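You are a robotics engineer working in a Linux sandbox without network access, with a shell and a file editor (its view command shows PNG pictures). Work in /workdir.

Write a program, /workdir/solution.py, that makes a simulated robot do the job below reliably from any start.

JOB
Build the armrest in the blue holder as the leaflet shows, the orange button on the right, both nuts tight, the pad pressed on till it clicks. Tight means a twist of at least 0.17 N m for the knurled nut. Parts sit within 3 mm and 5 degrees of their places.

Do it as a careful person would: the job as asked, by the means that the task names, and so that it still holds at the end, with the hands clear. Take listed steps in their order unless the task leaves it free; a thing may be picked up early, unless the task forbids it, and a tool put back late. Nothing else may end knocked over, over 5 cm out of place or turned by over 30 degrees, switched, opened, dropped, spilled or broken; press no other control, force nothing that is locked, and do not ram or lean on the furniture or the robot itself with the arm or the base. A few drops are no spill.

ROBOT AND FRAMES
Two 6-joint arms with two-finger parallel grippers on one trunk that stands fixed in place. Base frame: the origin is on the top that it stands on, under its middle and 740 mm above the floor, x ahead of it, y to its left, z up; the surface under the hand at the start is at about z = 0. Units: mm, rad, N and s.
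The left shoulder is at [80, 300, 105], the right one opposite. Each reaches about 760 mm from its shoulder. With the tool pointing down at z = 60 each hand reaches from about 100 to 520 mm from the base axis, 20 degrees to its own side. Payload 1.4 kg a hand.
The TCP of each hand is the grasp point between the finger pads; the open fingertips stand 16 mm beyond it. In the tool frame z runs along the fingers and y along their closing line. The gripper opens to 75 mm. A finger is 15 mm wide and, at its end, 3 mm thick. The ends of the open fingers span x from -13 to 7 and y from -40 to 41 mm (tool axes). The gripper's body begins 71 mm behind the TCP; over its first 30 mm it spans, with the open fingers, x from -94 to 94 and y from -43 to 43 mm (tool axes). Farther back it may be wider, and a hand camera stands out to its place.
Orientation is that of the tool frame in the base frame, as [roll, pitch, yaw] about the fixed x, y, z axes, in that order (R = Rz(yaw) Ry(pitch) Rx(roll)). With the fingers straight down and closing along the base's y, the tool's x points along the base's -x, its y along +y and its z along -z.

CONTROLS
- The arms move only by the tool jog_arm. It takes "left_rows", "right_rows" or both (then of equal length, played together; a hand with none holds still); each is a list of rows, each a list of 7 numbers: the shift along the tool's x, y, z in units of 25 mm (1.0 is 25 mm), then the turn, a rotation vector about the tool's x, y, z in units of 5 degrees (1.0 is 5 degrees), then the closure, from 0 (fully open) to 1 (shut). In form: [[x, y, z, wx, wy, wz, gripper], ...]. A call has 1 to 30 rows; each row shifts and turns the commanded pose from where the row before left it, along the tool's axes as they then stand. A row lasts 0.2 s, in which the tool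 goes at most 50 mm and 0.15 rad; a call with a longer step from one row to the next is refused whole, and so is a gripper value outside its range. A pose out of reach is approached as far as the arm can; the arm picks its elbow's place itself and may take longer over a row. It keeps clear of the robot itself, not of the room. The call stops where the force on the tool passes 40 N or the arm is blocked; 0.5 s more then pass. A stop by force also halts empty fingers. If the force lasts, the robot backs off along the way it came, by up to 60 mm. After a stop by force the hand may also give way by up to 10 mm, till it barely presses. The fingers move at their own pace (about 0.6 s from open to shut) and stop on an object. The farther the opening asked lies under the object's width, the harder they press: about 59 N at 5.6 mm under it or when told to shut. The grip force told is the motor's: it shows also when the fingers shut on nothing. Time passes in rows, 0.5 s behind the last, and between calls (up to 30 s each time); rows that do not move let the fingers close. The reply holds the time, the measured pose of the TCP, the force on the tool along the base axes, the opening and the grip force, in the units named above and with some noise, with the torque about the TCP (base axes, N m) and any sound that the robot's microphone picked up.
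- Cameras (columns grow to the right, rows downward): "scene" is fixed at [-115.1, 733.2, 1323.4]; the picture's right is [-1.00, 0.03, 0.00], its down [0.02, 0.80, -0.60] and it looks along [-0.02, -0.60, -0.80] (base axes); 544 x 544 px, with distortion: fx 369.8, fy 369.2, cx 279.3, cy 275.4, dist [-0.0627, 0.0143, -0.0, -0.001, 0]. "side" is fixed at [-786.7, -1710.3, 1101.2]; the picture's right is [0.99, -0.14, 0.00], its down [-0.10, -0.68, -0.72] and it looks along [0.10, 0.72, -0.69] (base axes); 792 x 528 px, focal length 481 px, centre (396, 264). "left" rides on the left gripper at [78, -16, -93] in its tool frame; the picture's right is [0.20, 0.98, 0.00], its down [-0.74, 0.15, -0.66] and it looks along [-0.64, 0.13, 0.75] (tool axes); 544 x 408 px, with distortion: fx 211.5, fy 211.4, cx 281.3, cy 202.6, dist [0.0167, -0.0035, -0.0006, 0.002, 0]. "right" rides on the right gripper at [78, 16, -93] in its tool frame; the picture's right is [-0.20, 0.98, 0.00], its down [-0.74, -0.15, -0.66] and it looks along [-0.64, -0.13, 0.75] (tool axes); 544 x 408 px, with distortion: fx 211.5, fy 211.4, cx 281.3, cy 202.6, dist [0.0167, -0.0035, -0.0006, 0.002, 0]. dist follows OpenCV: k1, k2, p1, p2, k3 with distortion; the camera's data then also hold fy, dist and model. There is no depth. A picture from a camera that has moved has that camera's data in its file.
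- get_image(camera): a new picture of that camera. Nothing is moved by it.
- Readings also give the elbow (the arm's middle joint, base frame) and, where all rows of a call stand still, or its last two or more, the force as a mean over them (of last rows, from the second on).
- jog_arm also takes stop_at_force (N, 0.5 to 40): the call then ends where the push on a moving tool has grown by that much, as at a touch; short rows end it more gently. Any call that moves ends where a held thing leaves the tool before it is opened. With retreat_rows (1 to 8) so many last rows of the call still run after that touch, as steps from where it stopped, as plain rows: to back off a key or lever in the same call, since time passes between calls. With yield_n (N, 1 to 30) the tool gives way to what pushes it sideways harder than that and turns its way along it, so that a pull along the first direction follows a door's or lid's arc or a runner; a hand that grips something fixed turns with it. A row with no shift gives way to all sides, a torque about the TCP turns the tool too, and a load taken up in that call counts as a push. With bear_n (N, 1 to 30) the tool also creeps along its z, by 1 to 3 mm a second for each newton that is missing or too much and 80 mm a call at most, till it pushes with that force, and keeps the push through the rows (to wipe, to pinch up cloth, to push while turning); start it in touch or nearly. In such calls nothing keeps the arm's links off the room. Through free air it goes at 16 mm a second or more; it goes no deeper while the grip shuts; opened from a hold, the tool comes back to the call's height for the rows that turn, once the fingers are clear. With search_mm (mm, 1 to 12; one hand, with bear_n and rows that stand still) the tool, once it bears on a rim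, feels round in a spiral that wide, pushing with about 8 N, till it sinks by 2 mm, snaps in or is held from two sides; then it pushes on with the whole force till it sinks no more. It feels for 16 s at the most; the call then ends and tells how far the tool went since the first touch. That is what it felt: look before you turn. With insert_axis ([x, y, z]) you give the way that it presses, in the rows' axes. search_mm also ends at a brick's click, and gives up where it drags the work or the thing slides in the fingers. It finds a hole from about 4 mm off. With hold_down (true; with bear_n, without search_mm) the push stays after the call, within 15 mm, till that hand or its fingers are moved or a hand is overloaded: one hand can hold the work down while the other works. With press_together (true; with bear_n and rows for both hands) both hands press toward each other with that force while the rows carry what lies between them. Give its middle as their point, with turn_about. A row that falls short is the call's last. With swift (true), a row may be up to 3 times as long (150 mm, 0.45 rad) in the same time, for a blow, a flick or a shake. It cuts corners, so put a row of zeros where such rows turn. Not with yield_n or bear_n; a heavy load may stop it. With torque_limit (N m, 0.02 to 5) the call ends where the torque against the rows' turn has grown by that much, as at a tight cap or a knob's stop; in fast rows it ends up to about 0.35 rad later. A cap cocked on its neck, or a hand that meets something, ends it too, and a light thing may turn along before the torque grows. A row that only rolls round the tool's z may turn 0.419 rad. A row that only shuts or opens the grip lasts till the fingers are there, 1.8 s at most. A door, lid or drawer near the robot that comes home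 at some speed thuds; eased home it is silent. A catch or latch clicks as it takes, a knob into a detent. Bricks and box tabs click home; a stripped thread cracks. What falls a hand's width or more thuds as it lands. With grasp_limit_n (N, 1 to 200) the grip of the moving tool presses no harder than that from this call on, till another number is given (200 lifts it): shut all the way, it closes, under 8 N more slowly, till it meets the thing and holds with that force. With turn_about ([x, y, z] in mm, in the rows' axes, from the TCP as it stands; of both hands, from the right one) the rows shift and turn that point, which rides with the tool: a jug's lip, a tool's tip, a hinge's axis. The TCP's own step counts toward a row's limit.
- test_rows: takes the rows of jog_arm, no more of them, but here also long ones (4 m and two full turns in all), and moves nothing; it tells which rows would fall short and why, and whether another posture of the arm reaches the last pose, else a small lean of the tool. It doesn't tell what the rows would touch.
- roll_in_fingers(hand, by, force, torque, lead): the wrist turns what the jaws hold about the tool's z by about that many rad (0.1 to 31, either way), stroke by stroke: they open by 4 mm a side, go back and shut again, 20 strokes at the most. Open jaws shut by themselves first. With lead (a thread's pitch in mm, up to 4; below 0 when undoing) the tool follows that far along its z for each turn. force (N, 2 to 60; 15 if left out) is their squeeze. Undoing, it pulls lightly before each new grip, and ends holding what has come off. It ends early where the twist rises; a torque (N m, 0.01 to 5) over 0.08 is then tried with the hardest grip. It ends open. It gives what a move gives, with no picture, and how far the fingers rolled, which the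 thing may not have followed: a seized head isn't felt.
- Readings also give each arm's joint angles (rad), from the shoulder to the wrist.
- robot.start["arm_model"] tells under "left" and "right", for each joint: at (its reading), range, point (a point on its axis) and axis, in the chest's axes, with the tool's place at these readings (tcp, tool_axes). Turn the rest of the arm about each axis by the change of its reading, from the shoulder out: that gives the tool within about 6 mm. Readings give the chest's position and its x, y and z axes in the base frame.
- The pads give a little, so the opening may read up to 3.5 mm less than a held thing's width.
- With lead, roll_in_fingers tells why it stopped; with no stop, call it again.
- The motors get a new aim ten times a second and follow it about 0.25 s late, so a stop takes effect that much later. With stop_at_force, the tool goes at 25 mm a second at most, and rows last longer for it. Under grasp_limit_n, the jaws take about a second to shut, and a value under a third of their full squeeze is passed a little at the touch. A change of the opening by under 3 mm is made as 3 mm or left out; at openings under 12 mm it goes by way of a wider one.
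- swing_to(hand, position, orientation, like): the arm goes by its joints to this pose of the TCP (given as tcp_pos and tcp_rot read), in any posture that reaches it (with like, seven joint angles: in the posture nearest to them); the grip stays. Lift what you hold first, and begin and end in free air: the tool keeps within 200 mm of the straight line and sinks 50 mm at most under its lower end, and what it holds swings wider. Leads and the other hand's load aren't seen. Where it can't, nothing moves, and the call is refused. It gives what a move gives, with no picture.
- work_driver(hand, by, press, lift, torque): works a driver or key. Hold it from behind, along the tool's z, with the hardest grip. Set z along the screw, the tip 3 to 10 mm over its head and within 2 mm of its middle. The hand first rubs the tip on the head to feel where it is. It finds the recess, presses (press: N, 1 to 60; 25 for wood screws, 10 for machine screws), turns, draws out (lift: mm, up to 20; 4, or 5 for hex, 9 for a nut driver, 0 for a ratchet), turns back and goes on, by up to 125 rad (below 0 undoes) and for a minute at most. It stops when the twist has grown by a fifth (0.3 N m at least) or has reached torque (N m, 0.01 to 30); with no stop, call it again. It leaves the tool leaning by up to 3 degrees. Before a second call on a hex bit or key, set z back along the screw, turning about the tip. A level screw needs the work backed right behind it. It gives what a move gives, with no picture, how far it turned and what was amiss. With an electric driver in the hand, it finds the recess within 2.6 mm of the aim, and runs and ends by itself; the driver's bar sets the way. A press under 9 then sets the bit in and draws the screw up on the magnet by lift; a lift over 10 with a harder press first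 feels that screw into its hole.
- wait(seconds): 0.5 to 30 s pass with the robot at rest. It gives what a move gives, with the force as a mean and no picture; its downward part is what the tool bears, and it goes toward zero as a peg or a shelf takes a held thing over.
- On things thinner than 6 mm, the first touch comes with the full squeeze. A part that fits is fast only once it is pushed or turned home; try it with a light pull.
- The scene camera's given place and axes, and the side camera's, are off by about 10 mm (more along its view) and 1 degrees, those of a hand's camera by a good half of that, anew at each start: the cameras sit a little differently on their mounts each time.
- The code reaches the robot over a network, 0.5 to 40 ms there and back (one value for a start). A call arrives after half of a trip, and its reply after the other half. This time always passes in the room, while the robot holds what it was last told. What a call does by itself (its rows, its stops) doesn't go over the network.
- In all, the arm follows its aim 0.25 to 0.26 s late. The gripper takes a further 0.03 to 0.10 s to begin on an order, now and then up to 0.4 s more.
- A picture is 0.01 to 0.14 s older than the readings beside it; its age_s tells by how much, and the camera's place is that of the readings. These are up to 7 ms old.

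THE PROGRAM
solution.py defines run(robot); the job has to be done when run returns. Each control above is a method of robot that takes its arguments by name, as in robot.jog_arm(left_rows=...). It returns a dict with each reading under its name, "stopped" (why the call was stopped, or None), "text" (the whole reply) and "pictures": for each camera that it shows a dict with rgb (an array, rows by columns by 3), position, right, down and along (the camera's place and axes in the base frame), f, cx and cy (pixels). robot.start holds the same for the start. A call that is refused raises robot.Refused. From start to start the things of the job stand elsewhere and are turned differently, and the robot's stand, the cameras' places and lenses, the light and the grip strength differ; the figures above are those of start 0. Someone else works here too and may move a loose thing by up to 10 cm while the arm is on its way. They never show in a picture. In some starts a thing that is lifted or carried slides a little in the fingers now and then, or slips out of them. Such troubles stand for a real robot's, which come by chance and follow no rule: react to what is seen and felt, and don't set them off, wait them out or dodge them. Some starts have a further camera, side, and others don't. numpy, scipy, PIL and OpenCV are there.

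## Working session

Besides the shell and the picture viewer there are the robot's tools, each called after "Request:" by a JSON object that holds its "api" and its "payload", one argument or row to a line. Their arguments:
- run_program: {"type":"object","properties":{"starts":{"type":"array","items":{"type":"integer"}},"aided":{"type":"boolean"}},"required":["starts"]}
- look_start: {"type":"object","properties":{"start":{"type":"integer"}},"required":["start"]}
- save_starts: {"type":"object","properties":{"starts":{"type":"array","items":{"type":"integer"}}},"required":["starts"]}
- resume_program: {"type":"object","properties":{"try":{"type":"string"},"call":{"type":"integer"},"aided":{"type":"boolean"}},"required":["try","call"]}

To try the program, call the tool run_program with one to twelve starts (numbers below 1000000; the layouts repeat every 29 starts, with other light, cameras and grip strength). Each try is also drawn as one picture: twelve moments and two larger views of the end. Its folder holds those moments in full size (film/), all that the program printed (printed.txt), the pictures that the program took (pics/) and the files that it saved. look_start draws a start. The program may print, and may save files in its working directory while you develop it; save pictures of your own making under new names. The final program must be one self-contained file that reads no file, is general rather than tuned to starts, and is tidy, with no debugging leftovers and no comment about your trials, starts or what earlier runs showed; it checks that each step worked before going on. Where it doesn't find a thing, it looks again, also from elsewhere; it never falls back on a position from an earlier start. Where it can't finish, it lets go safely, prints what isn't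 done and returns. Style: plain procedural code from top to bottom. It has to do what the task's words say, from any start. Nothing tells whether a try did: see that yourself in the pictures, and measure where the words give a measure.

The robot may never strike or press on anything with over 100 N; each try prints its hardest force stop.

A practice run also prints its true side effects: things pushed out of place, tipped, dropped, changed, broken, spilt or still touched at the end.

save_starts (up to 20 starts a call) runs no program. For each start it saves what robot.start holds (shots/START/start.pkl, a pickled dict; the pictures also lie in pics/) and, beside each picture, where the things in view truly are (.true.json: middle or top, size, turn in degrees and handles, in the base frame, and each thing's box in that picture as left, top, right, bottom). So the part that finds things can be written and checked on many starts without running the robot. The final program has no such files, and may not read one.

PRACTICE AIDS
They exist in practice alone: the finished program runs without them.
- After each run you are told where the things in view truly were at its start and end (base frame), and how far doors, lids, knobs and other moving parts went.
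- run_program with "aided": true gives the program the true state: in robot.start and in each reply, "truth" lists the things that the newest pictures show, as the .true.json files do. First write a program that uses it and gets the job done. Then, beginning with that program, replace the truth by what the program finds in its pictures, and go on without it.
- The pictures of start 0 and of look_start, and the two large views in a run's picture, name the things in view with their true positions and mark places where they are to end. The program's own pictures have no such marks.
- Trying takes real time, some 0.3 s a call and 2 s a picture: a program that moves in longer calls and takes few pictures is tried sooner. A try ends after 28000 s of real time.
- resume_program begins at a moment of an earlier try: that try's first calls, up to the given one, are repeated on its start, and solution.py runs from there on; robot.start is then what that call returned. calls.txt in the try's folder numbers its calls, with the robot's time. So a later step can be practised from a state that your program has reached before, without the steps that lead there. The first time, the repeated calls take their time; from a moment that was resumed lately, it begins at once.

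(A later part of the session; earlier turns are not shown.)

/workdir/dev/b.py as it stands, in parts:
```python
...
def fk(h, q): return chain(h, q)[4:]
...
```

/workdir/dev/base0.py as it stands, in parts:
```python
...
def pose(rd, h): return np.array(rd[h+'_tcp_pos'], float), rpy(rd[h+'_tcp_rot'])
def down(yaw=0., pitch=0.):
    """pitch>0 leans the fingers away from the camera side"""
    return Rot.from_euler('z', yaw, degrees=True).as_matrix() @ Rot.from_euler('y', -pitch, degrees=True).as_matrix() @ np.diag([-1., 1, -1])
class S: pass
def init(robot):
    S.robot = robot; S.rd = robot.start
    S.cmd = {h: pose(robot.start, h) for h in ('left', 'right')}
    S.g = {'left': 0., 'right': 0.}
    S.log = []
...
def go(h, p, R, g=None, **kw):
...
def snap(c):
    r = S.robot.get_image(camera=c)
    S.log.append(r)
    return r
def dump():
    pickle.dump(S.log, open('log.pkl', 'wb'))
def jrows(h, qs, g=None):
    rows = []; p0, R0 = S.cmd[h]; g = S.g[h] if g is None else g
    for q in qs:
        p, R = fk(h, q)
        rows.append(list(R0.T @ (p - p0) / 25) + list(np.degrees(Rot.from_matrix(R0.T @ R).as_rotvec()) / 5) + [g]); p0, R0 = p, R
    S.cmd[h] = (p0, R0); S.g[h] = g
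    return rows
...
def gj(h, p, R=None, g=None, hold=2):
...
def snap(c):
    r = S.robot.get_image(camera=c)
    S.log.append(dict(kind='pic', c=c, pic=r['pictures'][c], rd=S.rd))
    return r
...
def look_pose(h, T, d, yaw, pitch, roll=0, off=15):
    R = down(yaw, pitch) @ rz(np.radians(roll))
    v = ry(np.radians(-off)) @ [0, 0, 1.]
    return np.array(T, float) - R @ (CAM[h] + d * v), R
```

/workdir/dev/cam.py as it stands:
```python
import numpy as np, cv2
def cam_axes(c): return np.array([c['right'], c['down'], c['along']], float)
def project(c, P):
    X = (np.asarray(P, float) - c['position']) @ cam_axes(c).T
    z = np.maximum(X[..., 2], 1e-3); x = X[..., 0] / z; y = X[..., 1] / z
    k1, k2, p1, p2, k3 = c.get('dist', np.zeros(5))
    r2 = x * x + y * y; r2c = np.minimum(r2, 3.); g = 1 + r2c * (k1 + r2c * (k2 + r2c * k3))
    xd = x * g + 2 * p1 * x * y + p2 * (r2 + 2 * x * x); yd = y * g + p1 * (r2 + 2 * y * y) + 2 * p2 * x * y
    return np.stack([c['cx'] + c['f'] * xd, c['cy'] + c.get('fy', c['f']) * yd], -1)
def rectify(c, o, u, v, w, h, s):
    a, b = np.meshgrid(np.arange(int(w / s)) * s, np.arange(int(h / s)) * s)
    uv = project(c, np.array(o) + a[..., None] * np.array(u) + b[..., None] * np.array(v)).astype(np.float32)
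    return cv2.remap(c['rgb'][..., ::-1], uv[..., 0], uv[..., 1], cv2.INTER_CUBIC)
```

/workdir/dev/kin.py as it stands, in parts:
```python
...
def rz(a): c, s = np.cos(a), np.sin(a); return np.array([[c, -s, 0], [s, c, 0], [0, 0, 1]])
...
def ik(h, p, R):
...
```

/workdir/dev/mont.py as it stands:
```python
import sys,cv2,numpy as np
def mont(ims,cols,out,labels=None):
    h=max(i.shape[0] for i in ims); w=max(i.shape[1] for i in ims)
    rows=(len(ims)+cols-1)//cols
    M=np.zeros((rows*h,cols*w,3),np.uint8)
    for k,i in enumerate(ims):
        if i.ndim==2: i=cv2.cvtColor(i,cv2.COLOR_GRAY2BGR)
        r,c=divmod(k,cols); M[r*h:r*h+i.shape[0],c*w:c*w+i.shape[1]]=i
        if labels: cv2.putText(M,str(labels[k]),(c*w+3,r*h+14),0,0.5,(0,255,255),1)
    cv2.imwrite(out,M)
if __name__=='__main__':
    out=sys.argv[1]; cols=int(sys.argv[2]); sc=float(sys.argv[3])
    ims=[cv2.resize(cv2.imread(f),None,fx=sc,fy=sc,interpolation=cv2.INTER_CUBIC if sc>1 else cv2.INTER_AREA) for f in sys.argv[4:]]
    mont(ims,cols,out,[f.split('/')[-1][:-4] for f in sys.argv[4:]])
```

```bash
cd /workdir/dev; cat kin.py base0.py > b.py; python3 - <<'E'
import pickle
from cam import *
from b import *
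from mont import mont
A=pickle.load(open('../runs/007_start0/log.pkl','rb'))
L=[x for x in A if x['kind']=='pic']
br=lambda i:(255*(i/255.)**.6).astype(np.uint8)
mont([br(cv2.rotate(x['pic']['rgb'][:230,90:480,::-1],cv2.ROTATE_180)) for x in L[14:]],4,'../view/a.png',list(range(14,40)))
mont([br(x['pic']['rgb'][130:,:,::-1]) for x in L[:6]+L[7:13]],3,'../view/b.png')
np.set_printoptions(precision=1,suppress=True,linewidth=190)
for x in A:
    if x['kind']=='sweep':
        j=x['j'];print(j,' '.join(f"{o[0]}:{o[1][j]:.1f}" for o in x['out']));print('   others',x['out'][0][1],x['out'][-1][1], x['out'][1][4]-x['out'][0][4])
E
```

```text
0 4:-3.4 8:-0.7 12:6.3 16:14.6 20:14.7 24:14.9 28:17.3 32:26.7 36:27.3 40:30.7 44:32.9 40:33.0 36:33.1 32:32.3 28:32.4 24:29.7 20:27.7 16:26.1 12:25.1 8:15.6 4:11.8 0:7.4 -4:4.4 -8:1.0 -12:-5.4 -16:-11.2 -20:-11.9 -24:-15.6 -28:-20.2 -32:-22.8 -36:-29.2 -40:-30.8 -44:-39.4 -40:-37.9 -36:-36.0 -32:-36.1 -28:-33.0 -24:-32.3 -20:-32.9 -16:-27.3 -12:-22.5 -8:-14.9 -4:-14.1 0:-11.4
   others [ -3.4 -25.7  38.8 -24.  -11.4  13. ] [-11.4 -11.7  19.1 -14.1  -7.    7.6] 0.7000000000000028
1 4:-11.4 8:-11.9 12:-3.8 16:-3.8 20:3.1 24:3.0 28:6.2 32:10.1 36:16.6 40:16.7 44:20.2 40:24.1 36:24.6 32:24.7 28:23.0 24:23.0 20:22.0 16:22.4 12:22.8 8:20.9 4:21.0 0:14.8 -4:15.2 -8:7.5 -12:5.6 -16:-10.6 -20:-10.4 -24:-10.2 -28:-12.3 -32:-15.1 -36:-16.5 -40:-24.5 -44:-26.4 -40:-26.4 -36:-26.4 -32:-26.6 -28:-26.6 -24:-26.8 -20:-26.9 -16:-26.9 -12:-26.9 -8:-25.0 -4:-21.7 0:-21.7
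   others [-11.5 -11.4  18.8 -14.1  -8.3   4.8] [ -4.1 -21.7  15.4 -13.4  -5.7   6.1] 0.7000000000000028
2 4:16.7 8:15.4 12:14.8 16:15.0 20:23.9 24:25.0 28:25.7 32:36.4 36:35.7 40:39.4 44:40.9 40:39.6 36:39.9 32:40.2 28:40.2 24:39.6 20:39.3 16:37.9 12:38.0 8:38.1 4:35.0 0:26.5 -4:23.9 -8:14.4 -12:15.2 -16:11.5 -20:4.2 -24:2.5 -28:1.6 -32:-6.5 -36:-7.4 -40:-17.3 -44:-18.6 -40:-16.1 -36:-18.2 -32:-15.5 -28:-15.2 -24:-17.6 -20:-17.3 -16:-13.1 -12:-12.3 -8:-9.2 -4:-8.6 0:-2.7
   others [ -3.6 -22.1  16.7 -14.3  -5.4   6.5] [ -0.9 -11.   -2.7 -13.1  -5.    5.3] 0.6999999999999886
3 4:-13.6 8:-10.6 12:-10.6 16:-11.5 20:-9.9 24:-6.1 28:-3.2 32:2.2 36:8.5 40:13.5 44:17.6 40:22.2 36:21.7 32:21.7 28:21.7 24:21.3 20:21.7 16:21.7 12:21.3 8:21.3 4:12.7 0:10.1 -4:2.3 -8:1.0 -12:1.0 -16:-13.5 -20:-13.4 -24:-13.0 -28:-25.4 -32:-24.0 -36:-24.9 -40:-32.7 -44:-32.7 -40:-32.3 -36:-32.7 -32:-32.3 -28:-33.2 -24:-32.7 -20:-32.3 -16:-31.0 -12:-31.0 -8:-30.6 -4:-30.1 0:-16.7
   others [ -0.8 -10.9   1.8 -13.6  -4.    5.4] [ -0.1  -6.6   6.7 -16.7  -4.6   4.3] 0.6999999999999886
4 4:-4.3 8:-4.1 12:-4.2 16:-0.3 20:1.5 24:16.6 28:16.6 32:16.6 36:19.9 40:24.7 44:31.9 40:29.6 36:30.0 32:29.5 28:29.3 24:29.2 20:30.0 16:27.8 12:25.6 8:23.3 4:23.6 0:15.2 -4:16.2 -8:10.7 -12:11.0 -16:2.0 -20:-3.7 -24:-4.2 -28:-10.6 -32:-10.9 -36:-16.6 -40:-17.3 -44:-23.9 -40:-24.7 -36:-24.9 -32:-24.0 -28:-24.0 -24:-24.5 -20:-25.0 -16:-22.7 -12:-22.7 -8:-23.1 -4:-22.7 0:-11.5
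   others [ -3.6  -8.3   9.4 -16.8  -4.3   4.7] [  1.2  -7.4  10.6 -16.9 -11.5   4.5] 0.700000000000017
5 4:5.7 8:5.3 12:6.6 16:6.9 20:11.8 24:11.8 28:17.3 32:21.5 36:28.5 40:29.7 44:33.6 40:36.3 36:36.8 32:35.1 28:35.6 24:35.6 20:33.6 16:30.9 12:27.0 8:17.1 4:17.9 0:10.2 -4:11.6 -8:7.7 -12:3.1 -16:-6.6 -20:-8.2 -24:-9.1 -28:-20.0 -32:-19.1 -36:-22.2 -40:-23.3 -44:-33.4 -40:-34.5 -36:-32.9 -32:-33.8 -28:-31.8 -24:-31.8 -20:-27.8 -16:-26.1 -12:-22.4 -8:-21.3 -4:-17.1 0:-8.8
   others [  1.5  -8.   10.9 -15.6  -8.9   5.7] [  2.4  -6.   10.  -14.6  -5.9  -8.8] 0.700000000000017
```

View /workdir/view/a.png

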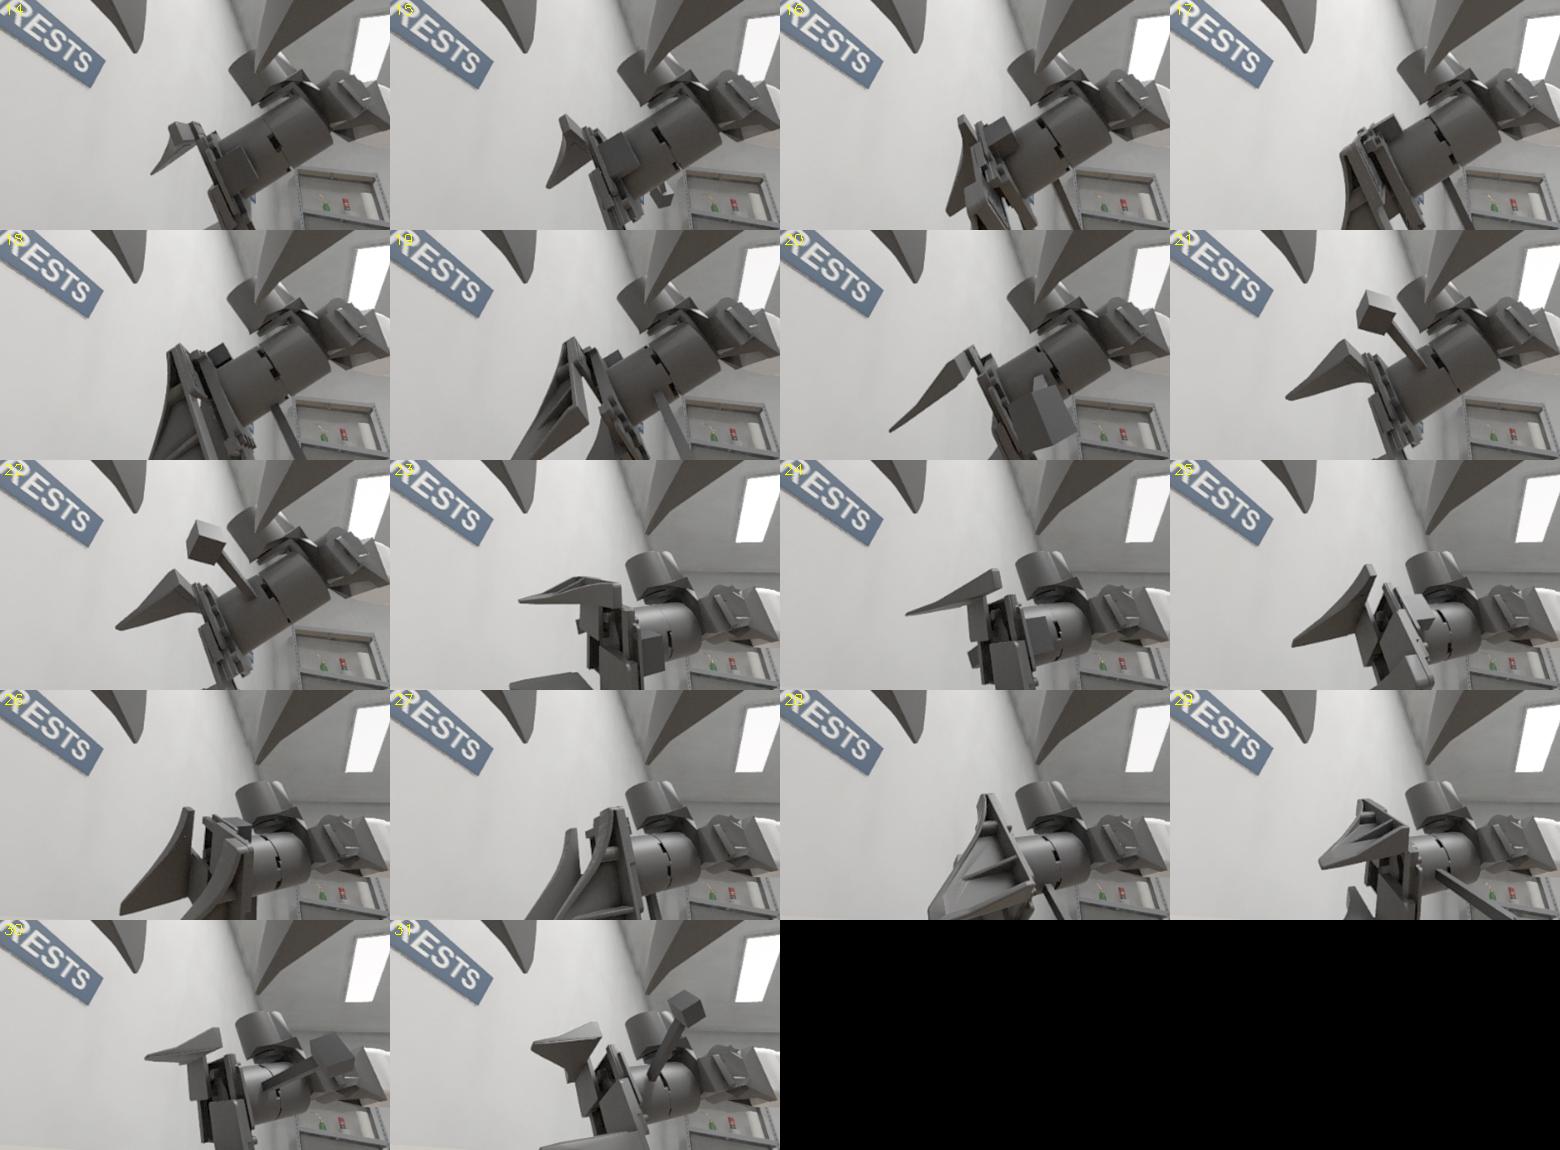

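View /workdir/view/b.png

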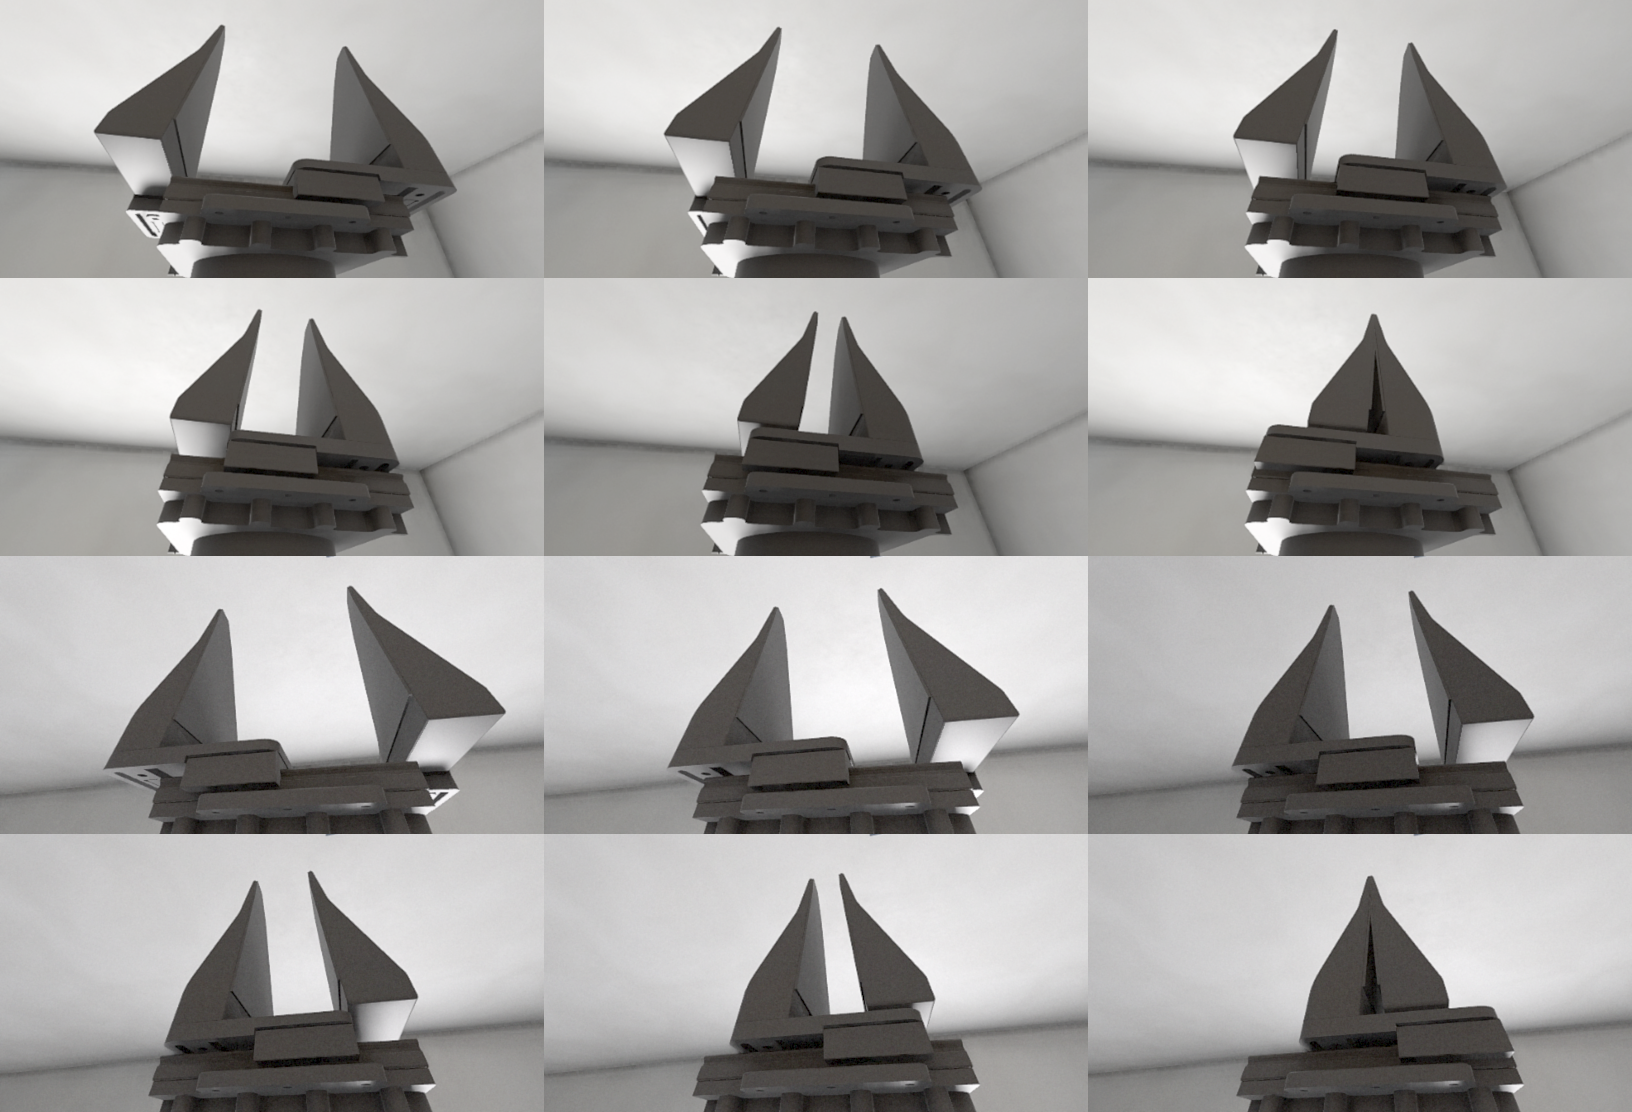

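```bash
cd /workdir; cat dev/kin.py dev/base0.py > solution.py; cat >> solution.py <<'E'
def run(robot):
    init(robot)
    rng=np.random.default_rng(0)
    go('right', [380, -293, 210], down(0,30))
    go('left', [380, 293, 210], down(0,30))
    gj('right', [330,-200,380], down(0,90))
    gj('left', [330,250,380], down(0,90))
    for yaw,pt in ((0,60),(50,75)):
      for roll in (-110,-90,-60,-30,0,30,60,90):
        R=down(yaw,pt)@rz(np.radians(roll)); c=np.array([400,-130,350.])
        gj('right', c+R@[44,0,50], R)
        if roll==-110: gj('left', *look_pose('left',c,300,-70,75,off=22),g=0)
        snap('left')
    gj('left', [330,300,380], down(0,90))
    h='right'; q=ik(h,[285,-76,240],down(45,25)); gj(h,q)
    def mv(ds):
        S.rd=robot.jog_arm(right_rows=jrows(h,[q+np.array(d)/1000 for d in ds]))
        return (ik(h,*pose(S.rd,h))-q)*1000
    np.set_printoptions(precision=1,suppress=True,linewidth=190)
    one=np.ones(6)
    print('hold'); mv([-60*one]); mv([0*one])
    for i in range(8): print(mv([0*one]))
    print('steps')
    for d in range(1,31): print(d,mv([d*one]))
    print('ramp')
    for k in range(6):
        mv([-60*one]); print(mv([d*one for d in np.linspace(-60,0,30)]))
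    print('fast')
    for k in range(6):
        mv([-60*one]); print(mv([0*one]),mv([0*one]))
    print('dither')
    for k in range(8):
        mv([rng.uniform(-50,50,6)]); print(mv([(-1)**i*a*one for i,a in enumerate(np.linspace(40,0,30))]))
    print('dither2')
    for k in range(8):
        mv([rng.uniform(-50,50,6)]); print(mv([(-1)**(i//2)*a*one for i,a in enumerate(np.linspace(30,0,30))]))
    print('pulse')
    for a in (15,20,25,30,35,40):
        for k in range(3):
            b=mv([0*one]); c=mv([b+a*one*(-1)**k,b]); print(a,c-b)
    dump()
E
```

```text
(no output)
```

Request:
{"api": "run_program", "payload": {
  "starts": [0]
}}

```text
start 0: the program crashed; ended at 56 s after 41 calls; force stops 0; side effects: none; picture: runs/008_start0/film.png
truly, at the start (base frame, mm): arm bracket middle [119.0, 5.0, 83.0], turned 143.0 degrees; guide sleeve middle [244.0, 309.0, 20.0], turned -43.0 degrees; arm column middle [459.0, 91.0, 68.0], turned 111.0 degrees; height button middle [197.0, -182.0, 19.0], turned 134.0 degrees; button spring middle [463.0, -51.0, 6.0], turned -73.0 degrees; head cover middle [330.0, -275.0, 13.0], turned -97.0 degrees; knurled nut middle [79.0, -160.0, 6.0], turned -83.0 degrees; knurled nut middle [168.0, -373.0, 6.0], turned 104.0 degrees; arm pad middle [432.0, -257.0, 16.0], turned -85.0 degrees; column stand middle [366.0, 300.0, 16.0], turned -90.0 degrees; fittings board middle [256.0, -230.0, 6.0], turned -90.0 degrees; leaflet middle [612.0, -284.0, 133.0], turned -92.0 degrees
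truly, at the end (base frame, mm): arm bracket middle [119.0, 5.0, 83.0], turned 143.0 degrees; guide sleeve middle [244.0, 309.0, 20.0], turned -43.0 degrees; arm column middle [459.0, 91.0, 68.0], turned 111.0 degrees; height button middle [197.0, -182.0, 19.0], turned 134.0 degrees; button spring middle [463.0, -51.0, 6.0], turned -73.0 degrees; head cover middle [330.0, -275.0, 13.0], turned -97.0 degrees; knurled nut middle [79.0, -160.0, 6.0], turned -83.0 degrees; knurled nut middle [168.0, -373.0, 6.0], turned 104.0 degrees; arm pad middle [432.0, -257.0, 16.0], turned -85.0 degrees; fittings board middle [256.0, -230.0, 6.0], turned -90.0 degrees; column stand middle [366.0, 300.0, 16.0], turned -90.0 degrees; leaflet middle [612.0, -284.0, 133.0], turned -92.0 degrees
right go [ 380. -293.  210.] err [-4.5 -0.7  0.9] [0.4 1.3 0.2] None [2.9, -2.0, 5.0] [] 1.6
left go [380. 293. 210.] err [-3.1 -1.1  2.4] [-0.6  0.9 -0.4] None [3.2, 1.4, 4.5] [] 3.1
UNREACH [ 465.22111344 -116.59620055  351.59515569] [ 0.30367652 -0.22513521  1.87602698  0.22784739  1.02345198 -2.08390043]
hold
Traceback (most recent call last):
  File "solution.py", line 125, in run
    print('hold'); mv([-60*one]); mv([0*one])
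                   ~~^^^^^^^^^^^
  File "solution.py", line 121, in mv
    S.rd=robot.jog_arm(right_rows=jrows(h,[q+np.array(d)/1000 for d in ds]))
         ~~~~~~~~~~~~~^^^^^^^^^^^^^^^^^^^^^^^^^^^^^^^^^^^^^^^^^^^^^^^^^^^^^^
Refused: row 1 steps farther than a row can; nothing moved
```

```bash
cd /workdir; cat runs/008_start0/printed.txt
```

```text
right go [ 380. -293.  210.] err [-4.5 -0.7  0.9] [0.4 1.3 0.2] None [2.9, -2.0, 5.0] [] 1.6
left go [380. 293. 210.] err [-3.1 -1.1  2.4] [-0.6  0.9 -0.4] None [3.2, 1.4, 4.5] [] 3.1
UNREACH [ 465.22111344 -116.59620055  351.59515569] [ 0.30367652 -0.22513521  1.87602698  0.22784739  1.02345198 -2.08390043]
hold
Traceback (most recent call last):
  File "solution.py", line 125, in run
    print('hold'); mv([-60*one]); mv([0*one])
                   ~~^^^^^^^^^^^
  File "solution.py", line 121, in mv
    S.rd=robot.jog_arm(right_rows=jrows(h,[q+np.array(d)/1000 for d in ds]))
         ~~~~~~~~~~~~~^^^^^^^^^^^^^^^^^^^^^^^^^^^^^^^^^^^^^^^^^^^^^^^^^^^^^^
Refused: row 1 steps farther than a row can; nothing moved
```

```bash
cd /workdir; sed -i 's/one=np.ones(6)/one=np.array([1,1,-1,1,-1,1.])/; s/-60\*one/-45*one/g; s/linspace(-60/linspace(-45/; s/uniform(-50,50,6)/uniform(-15,15,6)/; s/linspace(40,0,30)/linspace(35,0,30)/' solution.py
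```

```text
(no output)
```

Request:
{"api": "run_program", "payload": {
  "starts": [0]
}}

```text
start 0: the program ran to its end; ended at 287 s after 178 calls; force stops 0; side effects: none; picture: runs/009_start0/film.png
truly, at the start (base frame, mm): arm bracket middle [119.0, 5.0, 83.0], turned 143.0 degrees; guide sleeve middle [244.0, 309.0, 20.0], turned -43.0 degrees; arm column middle [459.0, 91.0, 68.0], turned 111.0 degrees; height button middle [197.0, -182.0, 19.0], turned 134.0 degrees; button spring middle [463.0, -51.0, 6.0], turned -73.0 degrees; head cover middle [330.0, -275.0, 13.0], turned -97.0 degrees; knurled nut middle [79.0, -160.0, 6.0], turned -83.0 degrees; knurled nut middle [168.0, -373.0, 6.0], turned 104.0 degrees; arm pad middle [432.0, -257.0, 16.0], turned -85.0 degrees; column stand middle [366.0, 300.0, 16.0], turned -90.0 degrees; fittings board middle [256.0, -230.0, 6.0], turned -90.0 degrees; leaflet middle [612.0, -284.0, 133.0], turned -92.0 degrees
truly, at the end (base frame, mm): arm bracket middle [119.0, 5.0, 83.0], turned 143.0 degrees; guide sleeve middle [244.0, 309.0, 20.0], turned -43.0 degrees; arm column middle [459.0, 91.0, 68.0], turned 111.0 degrees; height button middle [197.0, -182.0, 19.0], turned 134.0 degrees; button spring middle [463.0, -51.0, 6.0], turned -73.0 degrees; head cover middle [330.0, -275.0, 13.0], turned -97.0 degrees; knurled nut middle [79.0, -160.0, 6.0], turned -83.0 degrees; knurled nut middle [168.0, -373.0, 6.0], turned 104.0 degrees; arm pad middle [432.0, -257.0, 16.0], turned -85.0 degrees; fittings board middle [256.0, -230.0, 6.0], turned -90.0 degrees; column stand middle [366.0, 300.0, 16.0], turned -90.0 degrees; leaflet middle [612.0, -284.0, 133.0],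 turned -92.0 degrees
9.  -2.5  1.4 10.8]
18 [14.4 -0.3  8.6 -3.  -7.5 11.1]
19 [15.2  2.1  7.7 -2.7 -7.3 13.6]
20 [15.7  1.3  9.5 -3.6 -7.1 14.1]
21 [15.7  1.3  9.5 -3.6 -7.1 14.1]
22 [15.9  9.   1.4  3.7 -8.3 16.1]
23 [15.9  9.9  1.2  4.1 -8.7 19.8]
24 [18.1  9.7  1.8  3.6 -9.2 20.9]
25 [18.2  9.9  1.2  4.  -9.3 22.8]
26 [18.5 10.1  0.9  4.  -9.2 23. ]
27 [22.1 10.9 -0.3  4.4 -9.6 24.5]
28 [22.6 11.  -0.4  4.4 -9.4 25. ]
29 [ 22.8  17.   -5.6  11.4 -13.4  25.3]
30 [ 22.3  17.6  -6.8  13.1 -15.3  25.7]
ramp
[ -8.5 -16.   29.3 -22.2  15.1  -5.2]
[-13.4 -24.1  33.4 -25.1   9.6 -12.2]
[-13.5 -22.   33.3 -20.1  13.4  -8.7]
[-18.3 -30.   43.5 -27.4  12.6 -10.3]
[-18.8 -29.6  43.5 -25.7   9.4 -10.8]
[-24.4 -34.9  49.4 -27.3   8.1 -11.4]
fast
[-26.1 -35.6  53.4 -32.8   9.9 -20. ] [-24.3 -33.9  52.2 -29.2   5.6 -16.7]
[-26.3 -33.1  49.9 -29.8   9.8 -20.2] [-24.  -31.2  45.6 -25.2   6.  -13.7]
[-21.9 -29.9  42.6 -26.7  10.8 -18.1] [-22.5 -27.3  40.2 -24.7   5.6 -12.4]
[-29.4 -31.2  44.1 -29.    9.9 -23.9] [-28.6 -28.   40.7 -23.5   3.3 -21.5]
[-27.6 -28.9  36.7 -22.7   8.2 -21.4] [-24.8 -26.7  33.7 -17.8   5.4 -17.1]
[-25.5 -35.4  48.2 -31.8   9.1 -21.3] [-23.7 -32.2  45.8 -29.5   6.2 -15.1]
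dither
[-10.8 -20.9  35.  -17.8  -0.7   1.8]
[-13.6  -7.7  24.7  -2.6  -2.3  -1.7]
[-15.   -9.6  26.4  -8.5  -6.1  -1.1]
[-15.1 -10.9  27.8  -8.5  -4.1  -1.2]
[-14.  -10.7  25.3  -4.3  -5.7  -0.2]
[-15.7 -11.1  27.4  -6.   -5.3  -1.7]
[-15.3 -10.9  24.6  -3.4  -5.4   0.4]
[-16.5 -11.5  25.7  -3.8  -6.7  -2.5]
dither2
[-14.1 -12.7  24.8  -8.8  -3.4  -3.9]
[-15.6 -12.9  29.2  -8.9  -4.   -5.3]
[-18.3 -14.7  23.7  -3.6  -6.3  -6. ]
[-17.1 -14.5  22.2  -2.3  -5.8  -4.8]
[-16.1  -9.8  24.4  -4.2  -6.6  -6.6]
[-17.5 -19.2  30.   -5.4  -7.5  -4.3]
[-14.  -13.1  23.8  -0.4  -3.7  -4.8]
[-14.1 -15.   30.6  -7.2  -6.6  -6.7]
pulse
15 [-7.4 -0.6 12.5  1.1 -2.4 -1.3]
15 [-13.3  -1.7   9.1  -0.4  -0.1  -4.9]
15 [-9.1 -2.2  8.1  0.1 -0.9 -0.1]
20 [-6.5 -2.5 12.  -2.5 -4.5 -1.4]
20 [-14.9 -11.3  18.6  -3.3  -1.1  -2.7]
20 [-4.2 -1.1  8.1  1.  -2.9 -0.2]
25 [-6.2 -0.8 10.4  0.5 -5.5  0.7]
25 [-13.9 -11.1  24.9  -8.7  -1.5  -3.6]
25 [-4.3 -3.4  9.5 -1.  -0.8  2.4]
30 [-6.1 -2.3 10.  -0.7 -6.7  2.5]
30 [-22.1  -9.9  18.   -2.9  -2.5 -11.9]
30 [ -8.   -0.8   1.1   4.  -10.9  -0. ]
35 [-3.8 -1.7  8.2  3.5 -8.4  2.8]
35 [-21.7 -10.4  17.1  -4.6   3.9 -13.4]
35 [ -4.9  -3.    5.7   7.4 -10.2   5.4]
40 [ -6.   -1.7   3.6   7.3 -13.2   3.6]
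40 [-30.4 -19.3  33.8 -14.3   2.5 -16.8]
40 [ -7.7   1.7   2.    9.4 -13.1   5.6]
```

```bash
cd /workdir; cat runs/009_start0/printed.txt
```

```text
right go [ 380. -293.  210.] err [-5.2 -0.6  1. ] [0.4 1.3 0.2] None [2.7, -2.0, 5.0] [] 1.6
left go [380. 293. 210.] err [-3.3 -1.1  2.2] [-0.6  0.8 -0.4] None [3.2, 1.4, 4.5] [] 3.1
UNREACH [ 465.22111344 -116.59620055  351.59515569] [ 0.30367652 -0.22513521  1.87602698  0.22784739  1.02345198 -2.08390043]
hold
[ -2.7 -18.   27.2 -19.9  12.5  -4.4]
[ -2.4 -17.6  26.3 -19.4  12.6  -4.2]
[ -2.2 -17.3  26.  -19.4  12.7  -3.9]
[ -2.2 -17.2  25.4 -19.   12.7  -3.9]
[ -1.4 -17.2  26.3 -19.8  13.   -3.3]
[ -0.9 -17.1  25.7 -19.4  13.2  -2.8]
[  0.3 -17.7  25.9 -19.   13.8  -1.7]
[  0.6 -17.3  25.  -18.5  13.9  -1.5]
steps
1 [  0.6 -17.2  25.4 -18.9  11.9  -1.4]
2 [  0.9 -16.7  24.5 -18.5  12.   -1.2]
3 [  0.9 -15.6  23.4 -18.5  12.   -1.2]
4 [  1.5 -11.1  22.2 -13.8   9.1   1.2]
5 [  1.7 -11.2  23.3 -13.8  10.1   3.2]
6 [  2.  -10.9  23.  -13.8  10.2   3.4]
7 [  2.1 -11.   22.7 -13.4   5.4   1.8]
8 [  2.6 -10.8  22.1 -12.9   4.6   2.1]
9 [  2.8 -12.6  24.4 -15.5   4.7   2.4]
10 [  3.5 -12.3  24.1 -15.5   5.    3. ]
11 [ 4.9 -1.1 12.4 -6.   2.2  3.4]
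12 [ 6.6 -1.7 10.4 -3.4  0.7  4.9]
13 [ 7.1 -1.7 10.4 -3.4  0.9  5.3]
14 [10.8 -1.6 10.3 -3.4  1.6  6.9]
15 [11.3 -1.4 10.  -3.3  2.6  9.1]
16 [12.  -1.1  9.8 -3.3  2.9  9.8]
17 [15.1 -1.2  9.  -2.5  1.4 10.8]
18 [14.4 -0.3  8.6 -3.  -7.5 11.1]
19 [15.2  2.1  7.7 -2.7 -7.3 13.6]
20 [15.7  1.3  9.5 -3.6 -7.1 14.1]
21 [15.7  1.3  9.5 -3.6 -7.1 14.1]
22 [15.9  9.   1.4  3.7 -8.3 16.1]
23 [15.9  9.9  1.2  4.1 -8.7 19.8]
24 [18.1  9.7  1.8  3.6 -9.2 20.9]
25 [18.2  9.9  1.2  4.  -9.3 22.8]
26 [18.5 10.1  0.9  4.  -9.2 23. ]
27 [22.1 10.9 -0.3  4.4 -9.6 24.5]
28 [22.6 11.  -0.4  4.4 -9.4 25. ]
29 [ 22.8  17.   -5.6  11.4 -13.4  25.3]
30 [ 22.3  17.6  -6.8  13.1 -15.3  25.7]
ramp
[ -8.5 -16.   29.3 -22.2  15.1  -5.2]
[-13.4 -24.1  33.4 -25.1   9.6 -12.2]
[-13.5 -22.   33.3 -20.1  13.4  -8.7]
[-18.3 -30.   43.5 -27.4  12.6 -10.3]
[-18.8 -29.6  43.5 -25.7   9.4 -10.8]
[-24.4 -34.9  49.4 -27.3   8.1 -11.4]
fast
[-26.1 -35.6  53.4 -32.8   9.9 -20. ] [-24.3 -33.9  52.2 -29.2   5.6 -16.7]
[-26.3 -33.1  49.9 -29.8   9.8 -20.2] [-24.  -31.2  45.6 -25.2   6.  -13.7]
[-21.9 -29.9  42.6 -26.7  10.8 -18.1] [-22.5 -27.3  40.2 -24.7   5.6 -12.4]
[-29.4 -31.2  44.1 -29.    9.9 -23.9] [-28.6 -28.   40.7 -23.5   3.3 -21.5]
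[-27.6 -28.9  36.7 -22.7   8.2 -21.4] [-24.8 -26.7  33.7 -17.8   5.4 -17.1]
[-25.5 -35.4  48.2 -31.8   9.1 -21.3] [-23.7 -32.2  45.8 -29.5   6.2 -15.1]
dither
[-10.8 -20.9  35.  -17.8  -0.7   1.8]
[-13.6  -7.7  24.7  -2.6  -2.3  -1.7]
[-15.   -9.6  26.4  -8.5  -6.1  -1.1]
[-15.1 -10.9  27.8  -8.5  -4.1  -1.2]
[-14.  -10.7  25.3  -4.3  -5.7  -0.2]
[-15.7 -11.1  27.4  -6.   -5.3  -1.7]
[-15.3 -10.9  24.6  -3.4  -5.4   0.4]
[-16.5 -11.5  25.7  -3.8  -6.7  -2.5]
dither2
[-14.1 -12.7  24.8  -8.8  -3.4  -3.9]
[-15.6 -12.9  29.2  -8.9  -4.   -5.3]
[-18.3 -14.7  23.7  -3.6  -6.3  -6. ]
[-17.1 -14.5  22.2  -2.3  -5.8  -4.8]
[-16.1  -9.8  24.4  -4.2  -6.6  -6.6]
[-17.5 -19.2  30.   -5.4  -7.5  -4.3]
[-14.  -13.1  23.8  -0.4  -3.7  -4.8]
[-14.1 -15.   30.6  -7.2  -6.6  -6.7]
pulse
15 [-7.4 -0.6 12.5  1.1 -2.4 -1.3]
15 [-13.3  -1.7   9.1  -0.4  -0.1  -4.9]
15 [-9.1 -2.2  8.1  0.1 -0.9 -0.1]
20 [-6.5 -2.5 12.  -2.5 -4.5 -1.4]
20 [-14.9 -11.3  18.6  -3.3  -1.1  -2.7]
20 [-4.2 -1.1  8.1  1.  -2.9 -0.2]
25 [-6.2 -0.8 10.4  0.5 -5.5  0.7]
25 [-13.9 -11.1  24.9  -8.7  -1.5  -3.6]
25 [-4.3 -3.4  9.5 -1.  -0.8  2.4]
30 [-6.1 -2.3 10.  -0.7 -6.7  2.5]
30 [-22.1  -9.9  18.   -2.9  -2.5 -11.9]
30 [ -8.   -0.8   1.1   4.  -10.9  -0. ]
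35 [-3.8 -1.7  8.2  3.5 -8.4  2.8]
35 [-21.7 -10.4  17.1  -4.6   3.9 -13.4]
35 [ -4.9  -3.    5.7   7.4 -10.2   5.4]
40 [ -6.   -1.7   3.6   7.3 -13.2   3.6]
40 [-30.4 -19.3  33.8 -14.3   2.5 -16.8]
40 [ -7.7   1.7   2.    9.4 -13.1   5.6]
```

```bash
cd /workdir; cat dev/kin.py dev/base0.py > solution.py; cat >> solution.py <<'E'
def run(robot):
    init(robot)
    go('right', [380, -293, 210], down(0,30))
    h='right'; q=ik(h,[285,-76,240],down(45,25)); gj(h,q)
    p0,R0=S.cmd[h]
    np.set_printoptions(precision=2,suppress=True,linewidth=190)
    def mv(rows,**k):
        S.rd=robot.jog_arm(right_rows=[list(map(float,r))+[0.] for r in rows],**k)
        p,R=pose(S.rd,h)
        return np.r_[R0.T@(p-p0),np.degrees(Rot.from_matrix(R0.T@R).as_rotvec())]
    def centre():
        a=np.array([.5,.5,.3,0,0,0]); 
        return mv([a*s for s in np.diff([0]+[(-1)**i*x for i,x in enumerate(np.round(np.linspace(1,0,21),1))])])
    print('centre')
    for k in range(4): print(centre())
    for name,v in (('y small',[0,.0137,0,0,0,0]),('y .02',[0,.02,0,0,0,0]),('x small',[.0137,0,0,0,0,0]),('rz small',[0,0,0,0,0,.0137]),('both',[0,.02,0,0,0,.04])):
        v=np.array(v); print(name)
        for k in range(2):
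            for i in range(4):
                mv([v]*30); mv([-v*30] if name!='both' else [-v]*30)
            print(centre())
    print('zero')
    for k in range(3):
        for i in range(15): mv([np.zeros(6)])
        print(centre())
    print('tiny')
    for k in range(3):
        for i in range(20): mv([[0,.01,0,0,0,0]])
        mv([[0,-.2,0,0,0,0]])
        print(centre())
    print('big out and back')
    for k in range(5):
        mv([[0,1,0,0,0,0]]*3); mv([[0,-1,0,0,0,0]]*3)
        print(centre())
    print(robot.test_rows(right_rows=[[0,.01,0,0,0,0,0]]))
    print(robot.test_rows(right_rows=[[0,0,-10,0,0,0,0]]))
E
```

```text
(no output)
```

Request:
{"api": "run_program", "payload": {
  "starts": [0]
}}

```text
start 0: the program ran to its end; ended at 546 s after 227 calls; force stops 0; side effects: none; picture: runs/010_start0/film.png
truly, at the start (base frame, mm): arm bracket middle [119.0, 5.0, 83.0], turned 143.0 degrees; guide sleeve middle [244.0, 309.0, 20.0], turned -43.0 degrees; arm column middle [459.0, 91.0, 68.0], turned 111.0 degrees; height button middle [197.0, -182.0, 19.0], turned 134.0 degrees; button spring middle [463.0, -51.0, 6.0], turned -73.0 degrees; head cover middle [330.0, -275.0, 13.0], turned -97.0 degrees; knurled nut middle [79.0, -160.0, 6.0], turned -83.0 degrees; knurled nut middle [168.0, -373.0, 6.0], turned 104.0 degrees; arm pad middle [432.0, -257.0, 16.0], turned -85.0 degrees; column stand middle [366.0, 300.0, 16.0], turned -90.0 degrees; fittings board middle [256.0, -230.0, 6.0], turned -90.0 degrees; leaflet middle [612.0, -284.0, 133.0], turned -92.0 degrees
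truly, at the end (base frame, mm): arm bracket middle [119.0, 5.0, 83.0], turned 143.0 degrees; guide sleeve middle [244.0, 309.0, 20.0], turned -43.0 degrees; arm column middle [459.0, 91.0, 68.0], turned 111.0 degrees; height button middle [197.0, -182.0, 19.0], turned 134.0 degrees; button spring middle [463.0, -51.0, 6.0], turned -73.0 degrees; head cover middle [330.0, -275.0, 13.0], turned -97.0 degrees; knurled nut middle [79.0, -160.0, 6.0], turned -83.0 degrees; knurled nut middle [168.0, -373.0, 6.0], turned 104.0 degrees; arm pad middle [432.0, -257.0, 16.0], turned -85.0 degrees; column stand middle [366.0, 300.0, 16.0], turned -90.0 degrees; fittings board middle [256.0, -230.0, 6.0], turned -90.0 degrees; leaflet middle [612.0, -284.0, 133.0], turned -92.0 degrees
right go [ 380. -293.  210.] err [-4.9 -0.6  0.9] [0.3 1.2 0.1] None [2.5, -2.4, 3.8] [] 1.6
centre
[ 2.14  0.07  2.09 -0.05  0.71 -0.06]
[ 2.19  1.63  2.18 -0.05  0.59 -0.06]
[ 1.92  0.85 -0.23 -0.06  0.08 -0.06]
[ 2.3   2.12 -0.41 -0.09  0.31 -0.11]
y small
[ 2.01 -3.82 -1.38  0.32  0.19 -0.01]
[ 1.23 -9.26 -3.55  0.54 -0.27  0.09]
y .02
[ 3.64 -9.83  0.29  0.37  0.71 -0.01]
[ 2.69 -8.34 -1.59  0.21  0.31 -0.11]
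x small
[-1.7  -8.2  -1.64  0.27  0.42 -0.12]
[-6.17 -8.2  -2.86  0.27  0.42 -0.12]
rz small
[-7.68 -7.99 -4.58  0.14 -0.32  0.09]
[-7.6  -7.71 -3.08  0.12  0.42  0.46]
both
[-5.34 -6.58 -2.25  0.32  0.59  0.61]
[-4.28 -6.15 -1.65  0.06  0.71  0.2 ]
zero
[-4.93 -5.94 -3.55  0.13  0.42  0.09]
[-4.19 -6.01 -3.45  0.08  0.42  0.25]
[-4.71 -5.52 -6.08  0.01  0.08  0.09]
tiny
[-5.13 -7.64 -6.32  0.18  0.19  0.2 ]
[-4.32 -8.49 -6.59  0.25  0.13  0.09]
[-2.91 -7.5  -6.92  0.13  0.19  0.09]
big out and back
[-1.3  -7.21 -4.8   0.44  0.59  0.25]
[-2.84 -8.41 -8.27  0.48  0.13  0.35]
[-2.51 -7.71 -7.55  0.47  0.42  0.46]
[-1.96 -7.35 -9.57  0.43  0.19  0.35]
[-2.74 -7.78 -7.88  0.43  0.31  0.35]
{'stopped': None, 'text': 'every row is in reach', 'every row is in reach': '', 'pictures': {}}
{'stopped': None, 'text': 'right hand would fall short: row 1 (row 1: joint 4 at its end (1 is at the shoulder); short by 212.0 mm and 0.0 rad; no clear posture reaches the last pose from here)', 'right hand would fall short': 'row 1 (row 1: joint 4 at its end (1 is at the shoulder); short by 212.0 mm and 0.0 rad; no clear posture reaches the last pose from here)', 'pictures': {}}
```

```bash
cd /workdir/dev; cat > carve.py <<'E'
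import pickle
from cam import *
from b import *
from mont import mont
A=pickle.load(open('../runs/009_start0/log.pkl','rb'))
L=[x for x in A if x['kind']=='pic']
off={'left':np.radians([2.12,2.14,-1.79,-1.9,.58,-1.2]),'right':np.radians([-3.12,.98,.94,1.38,-2.16,-.51])}
ims=[]
V=[]
for x in L:
    c=dict(x['pic']);p,R=pose(x['rd'],'left')
    pc=R.T@(c['position']-p);Rc=R.T@cam_axes(c).T
    p,R=fk('left',ik('left',p,R)+off['left'])
    c['position']=p+R@(pc+[.6,-.7,-9.2]);c['right'],c['down'],c['along']=(R@Rot.from_rotvec(np.radians([.15,-.47,.11])).as_matrix()@Rc).T
    p,R=fk('right',ik('right',*pose(x['rd'],'right'))+off['right'])
    V.append((c,p,R))
    im=cv2.resize((255*(c['rgb'][...,::-1]/255.)**.6).astype(np.uint8),None,fx=2.5,fy=2.5,interpolation=cv2.INTER_CUBIC)
    for P in ([0,37.5,16],[0,-37.5,16],[78,16,-93],[-44,0,-166],[-44,0,-71]):
        cv2.circle(im,tuple((project(c,p+R@P)*2.5+.75).astype(int)),3,(0,0,255),-1)
    ims.append(cv2.rotate(im[100:560,420:1000],cv2.ROTATE_180))
mont(ims[:15],3,'../view/a.png',list(range(20)))
pickle.dump(V,open('carve.pkl','wb'))
E
python3 carve.py
```

```text
(no output)
```

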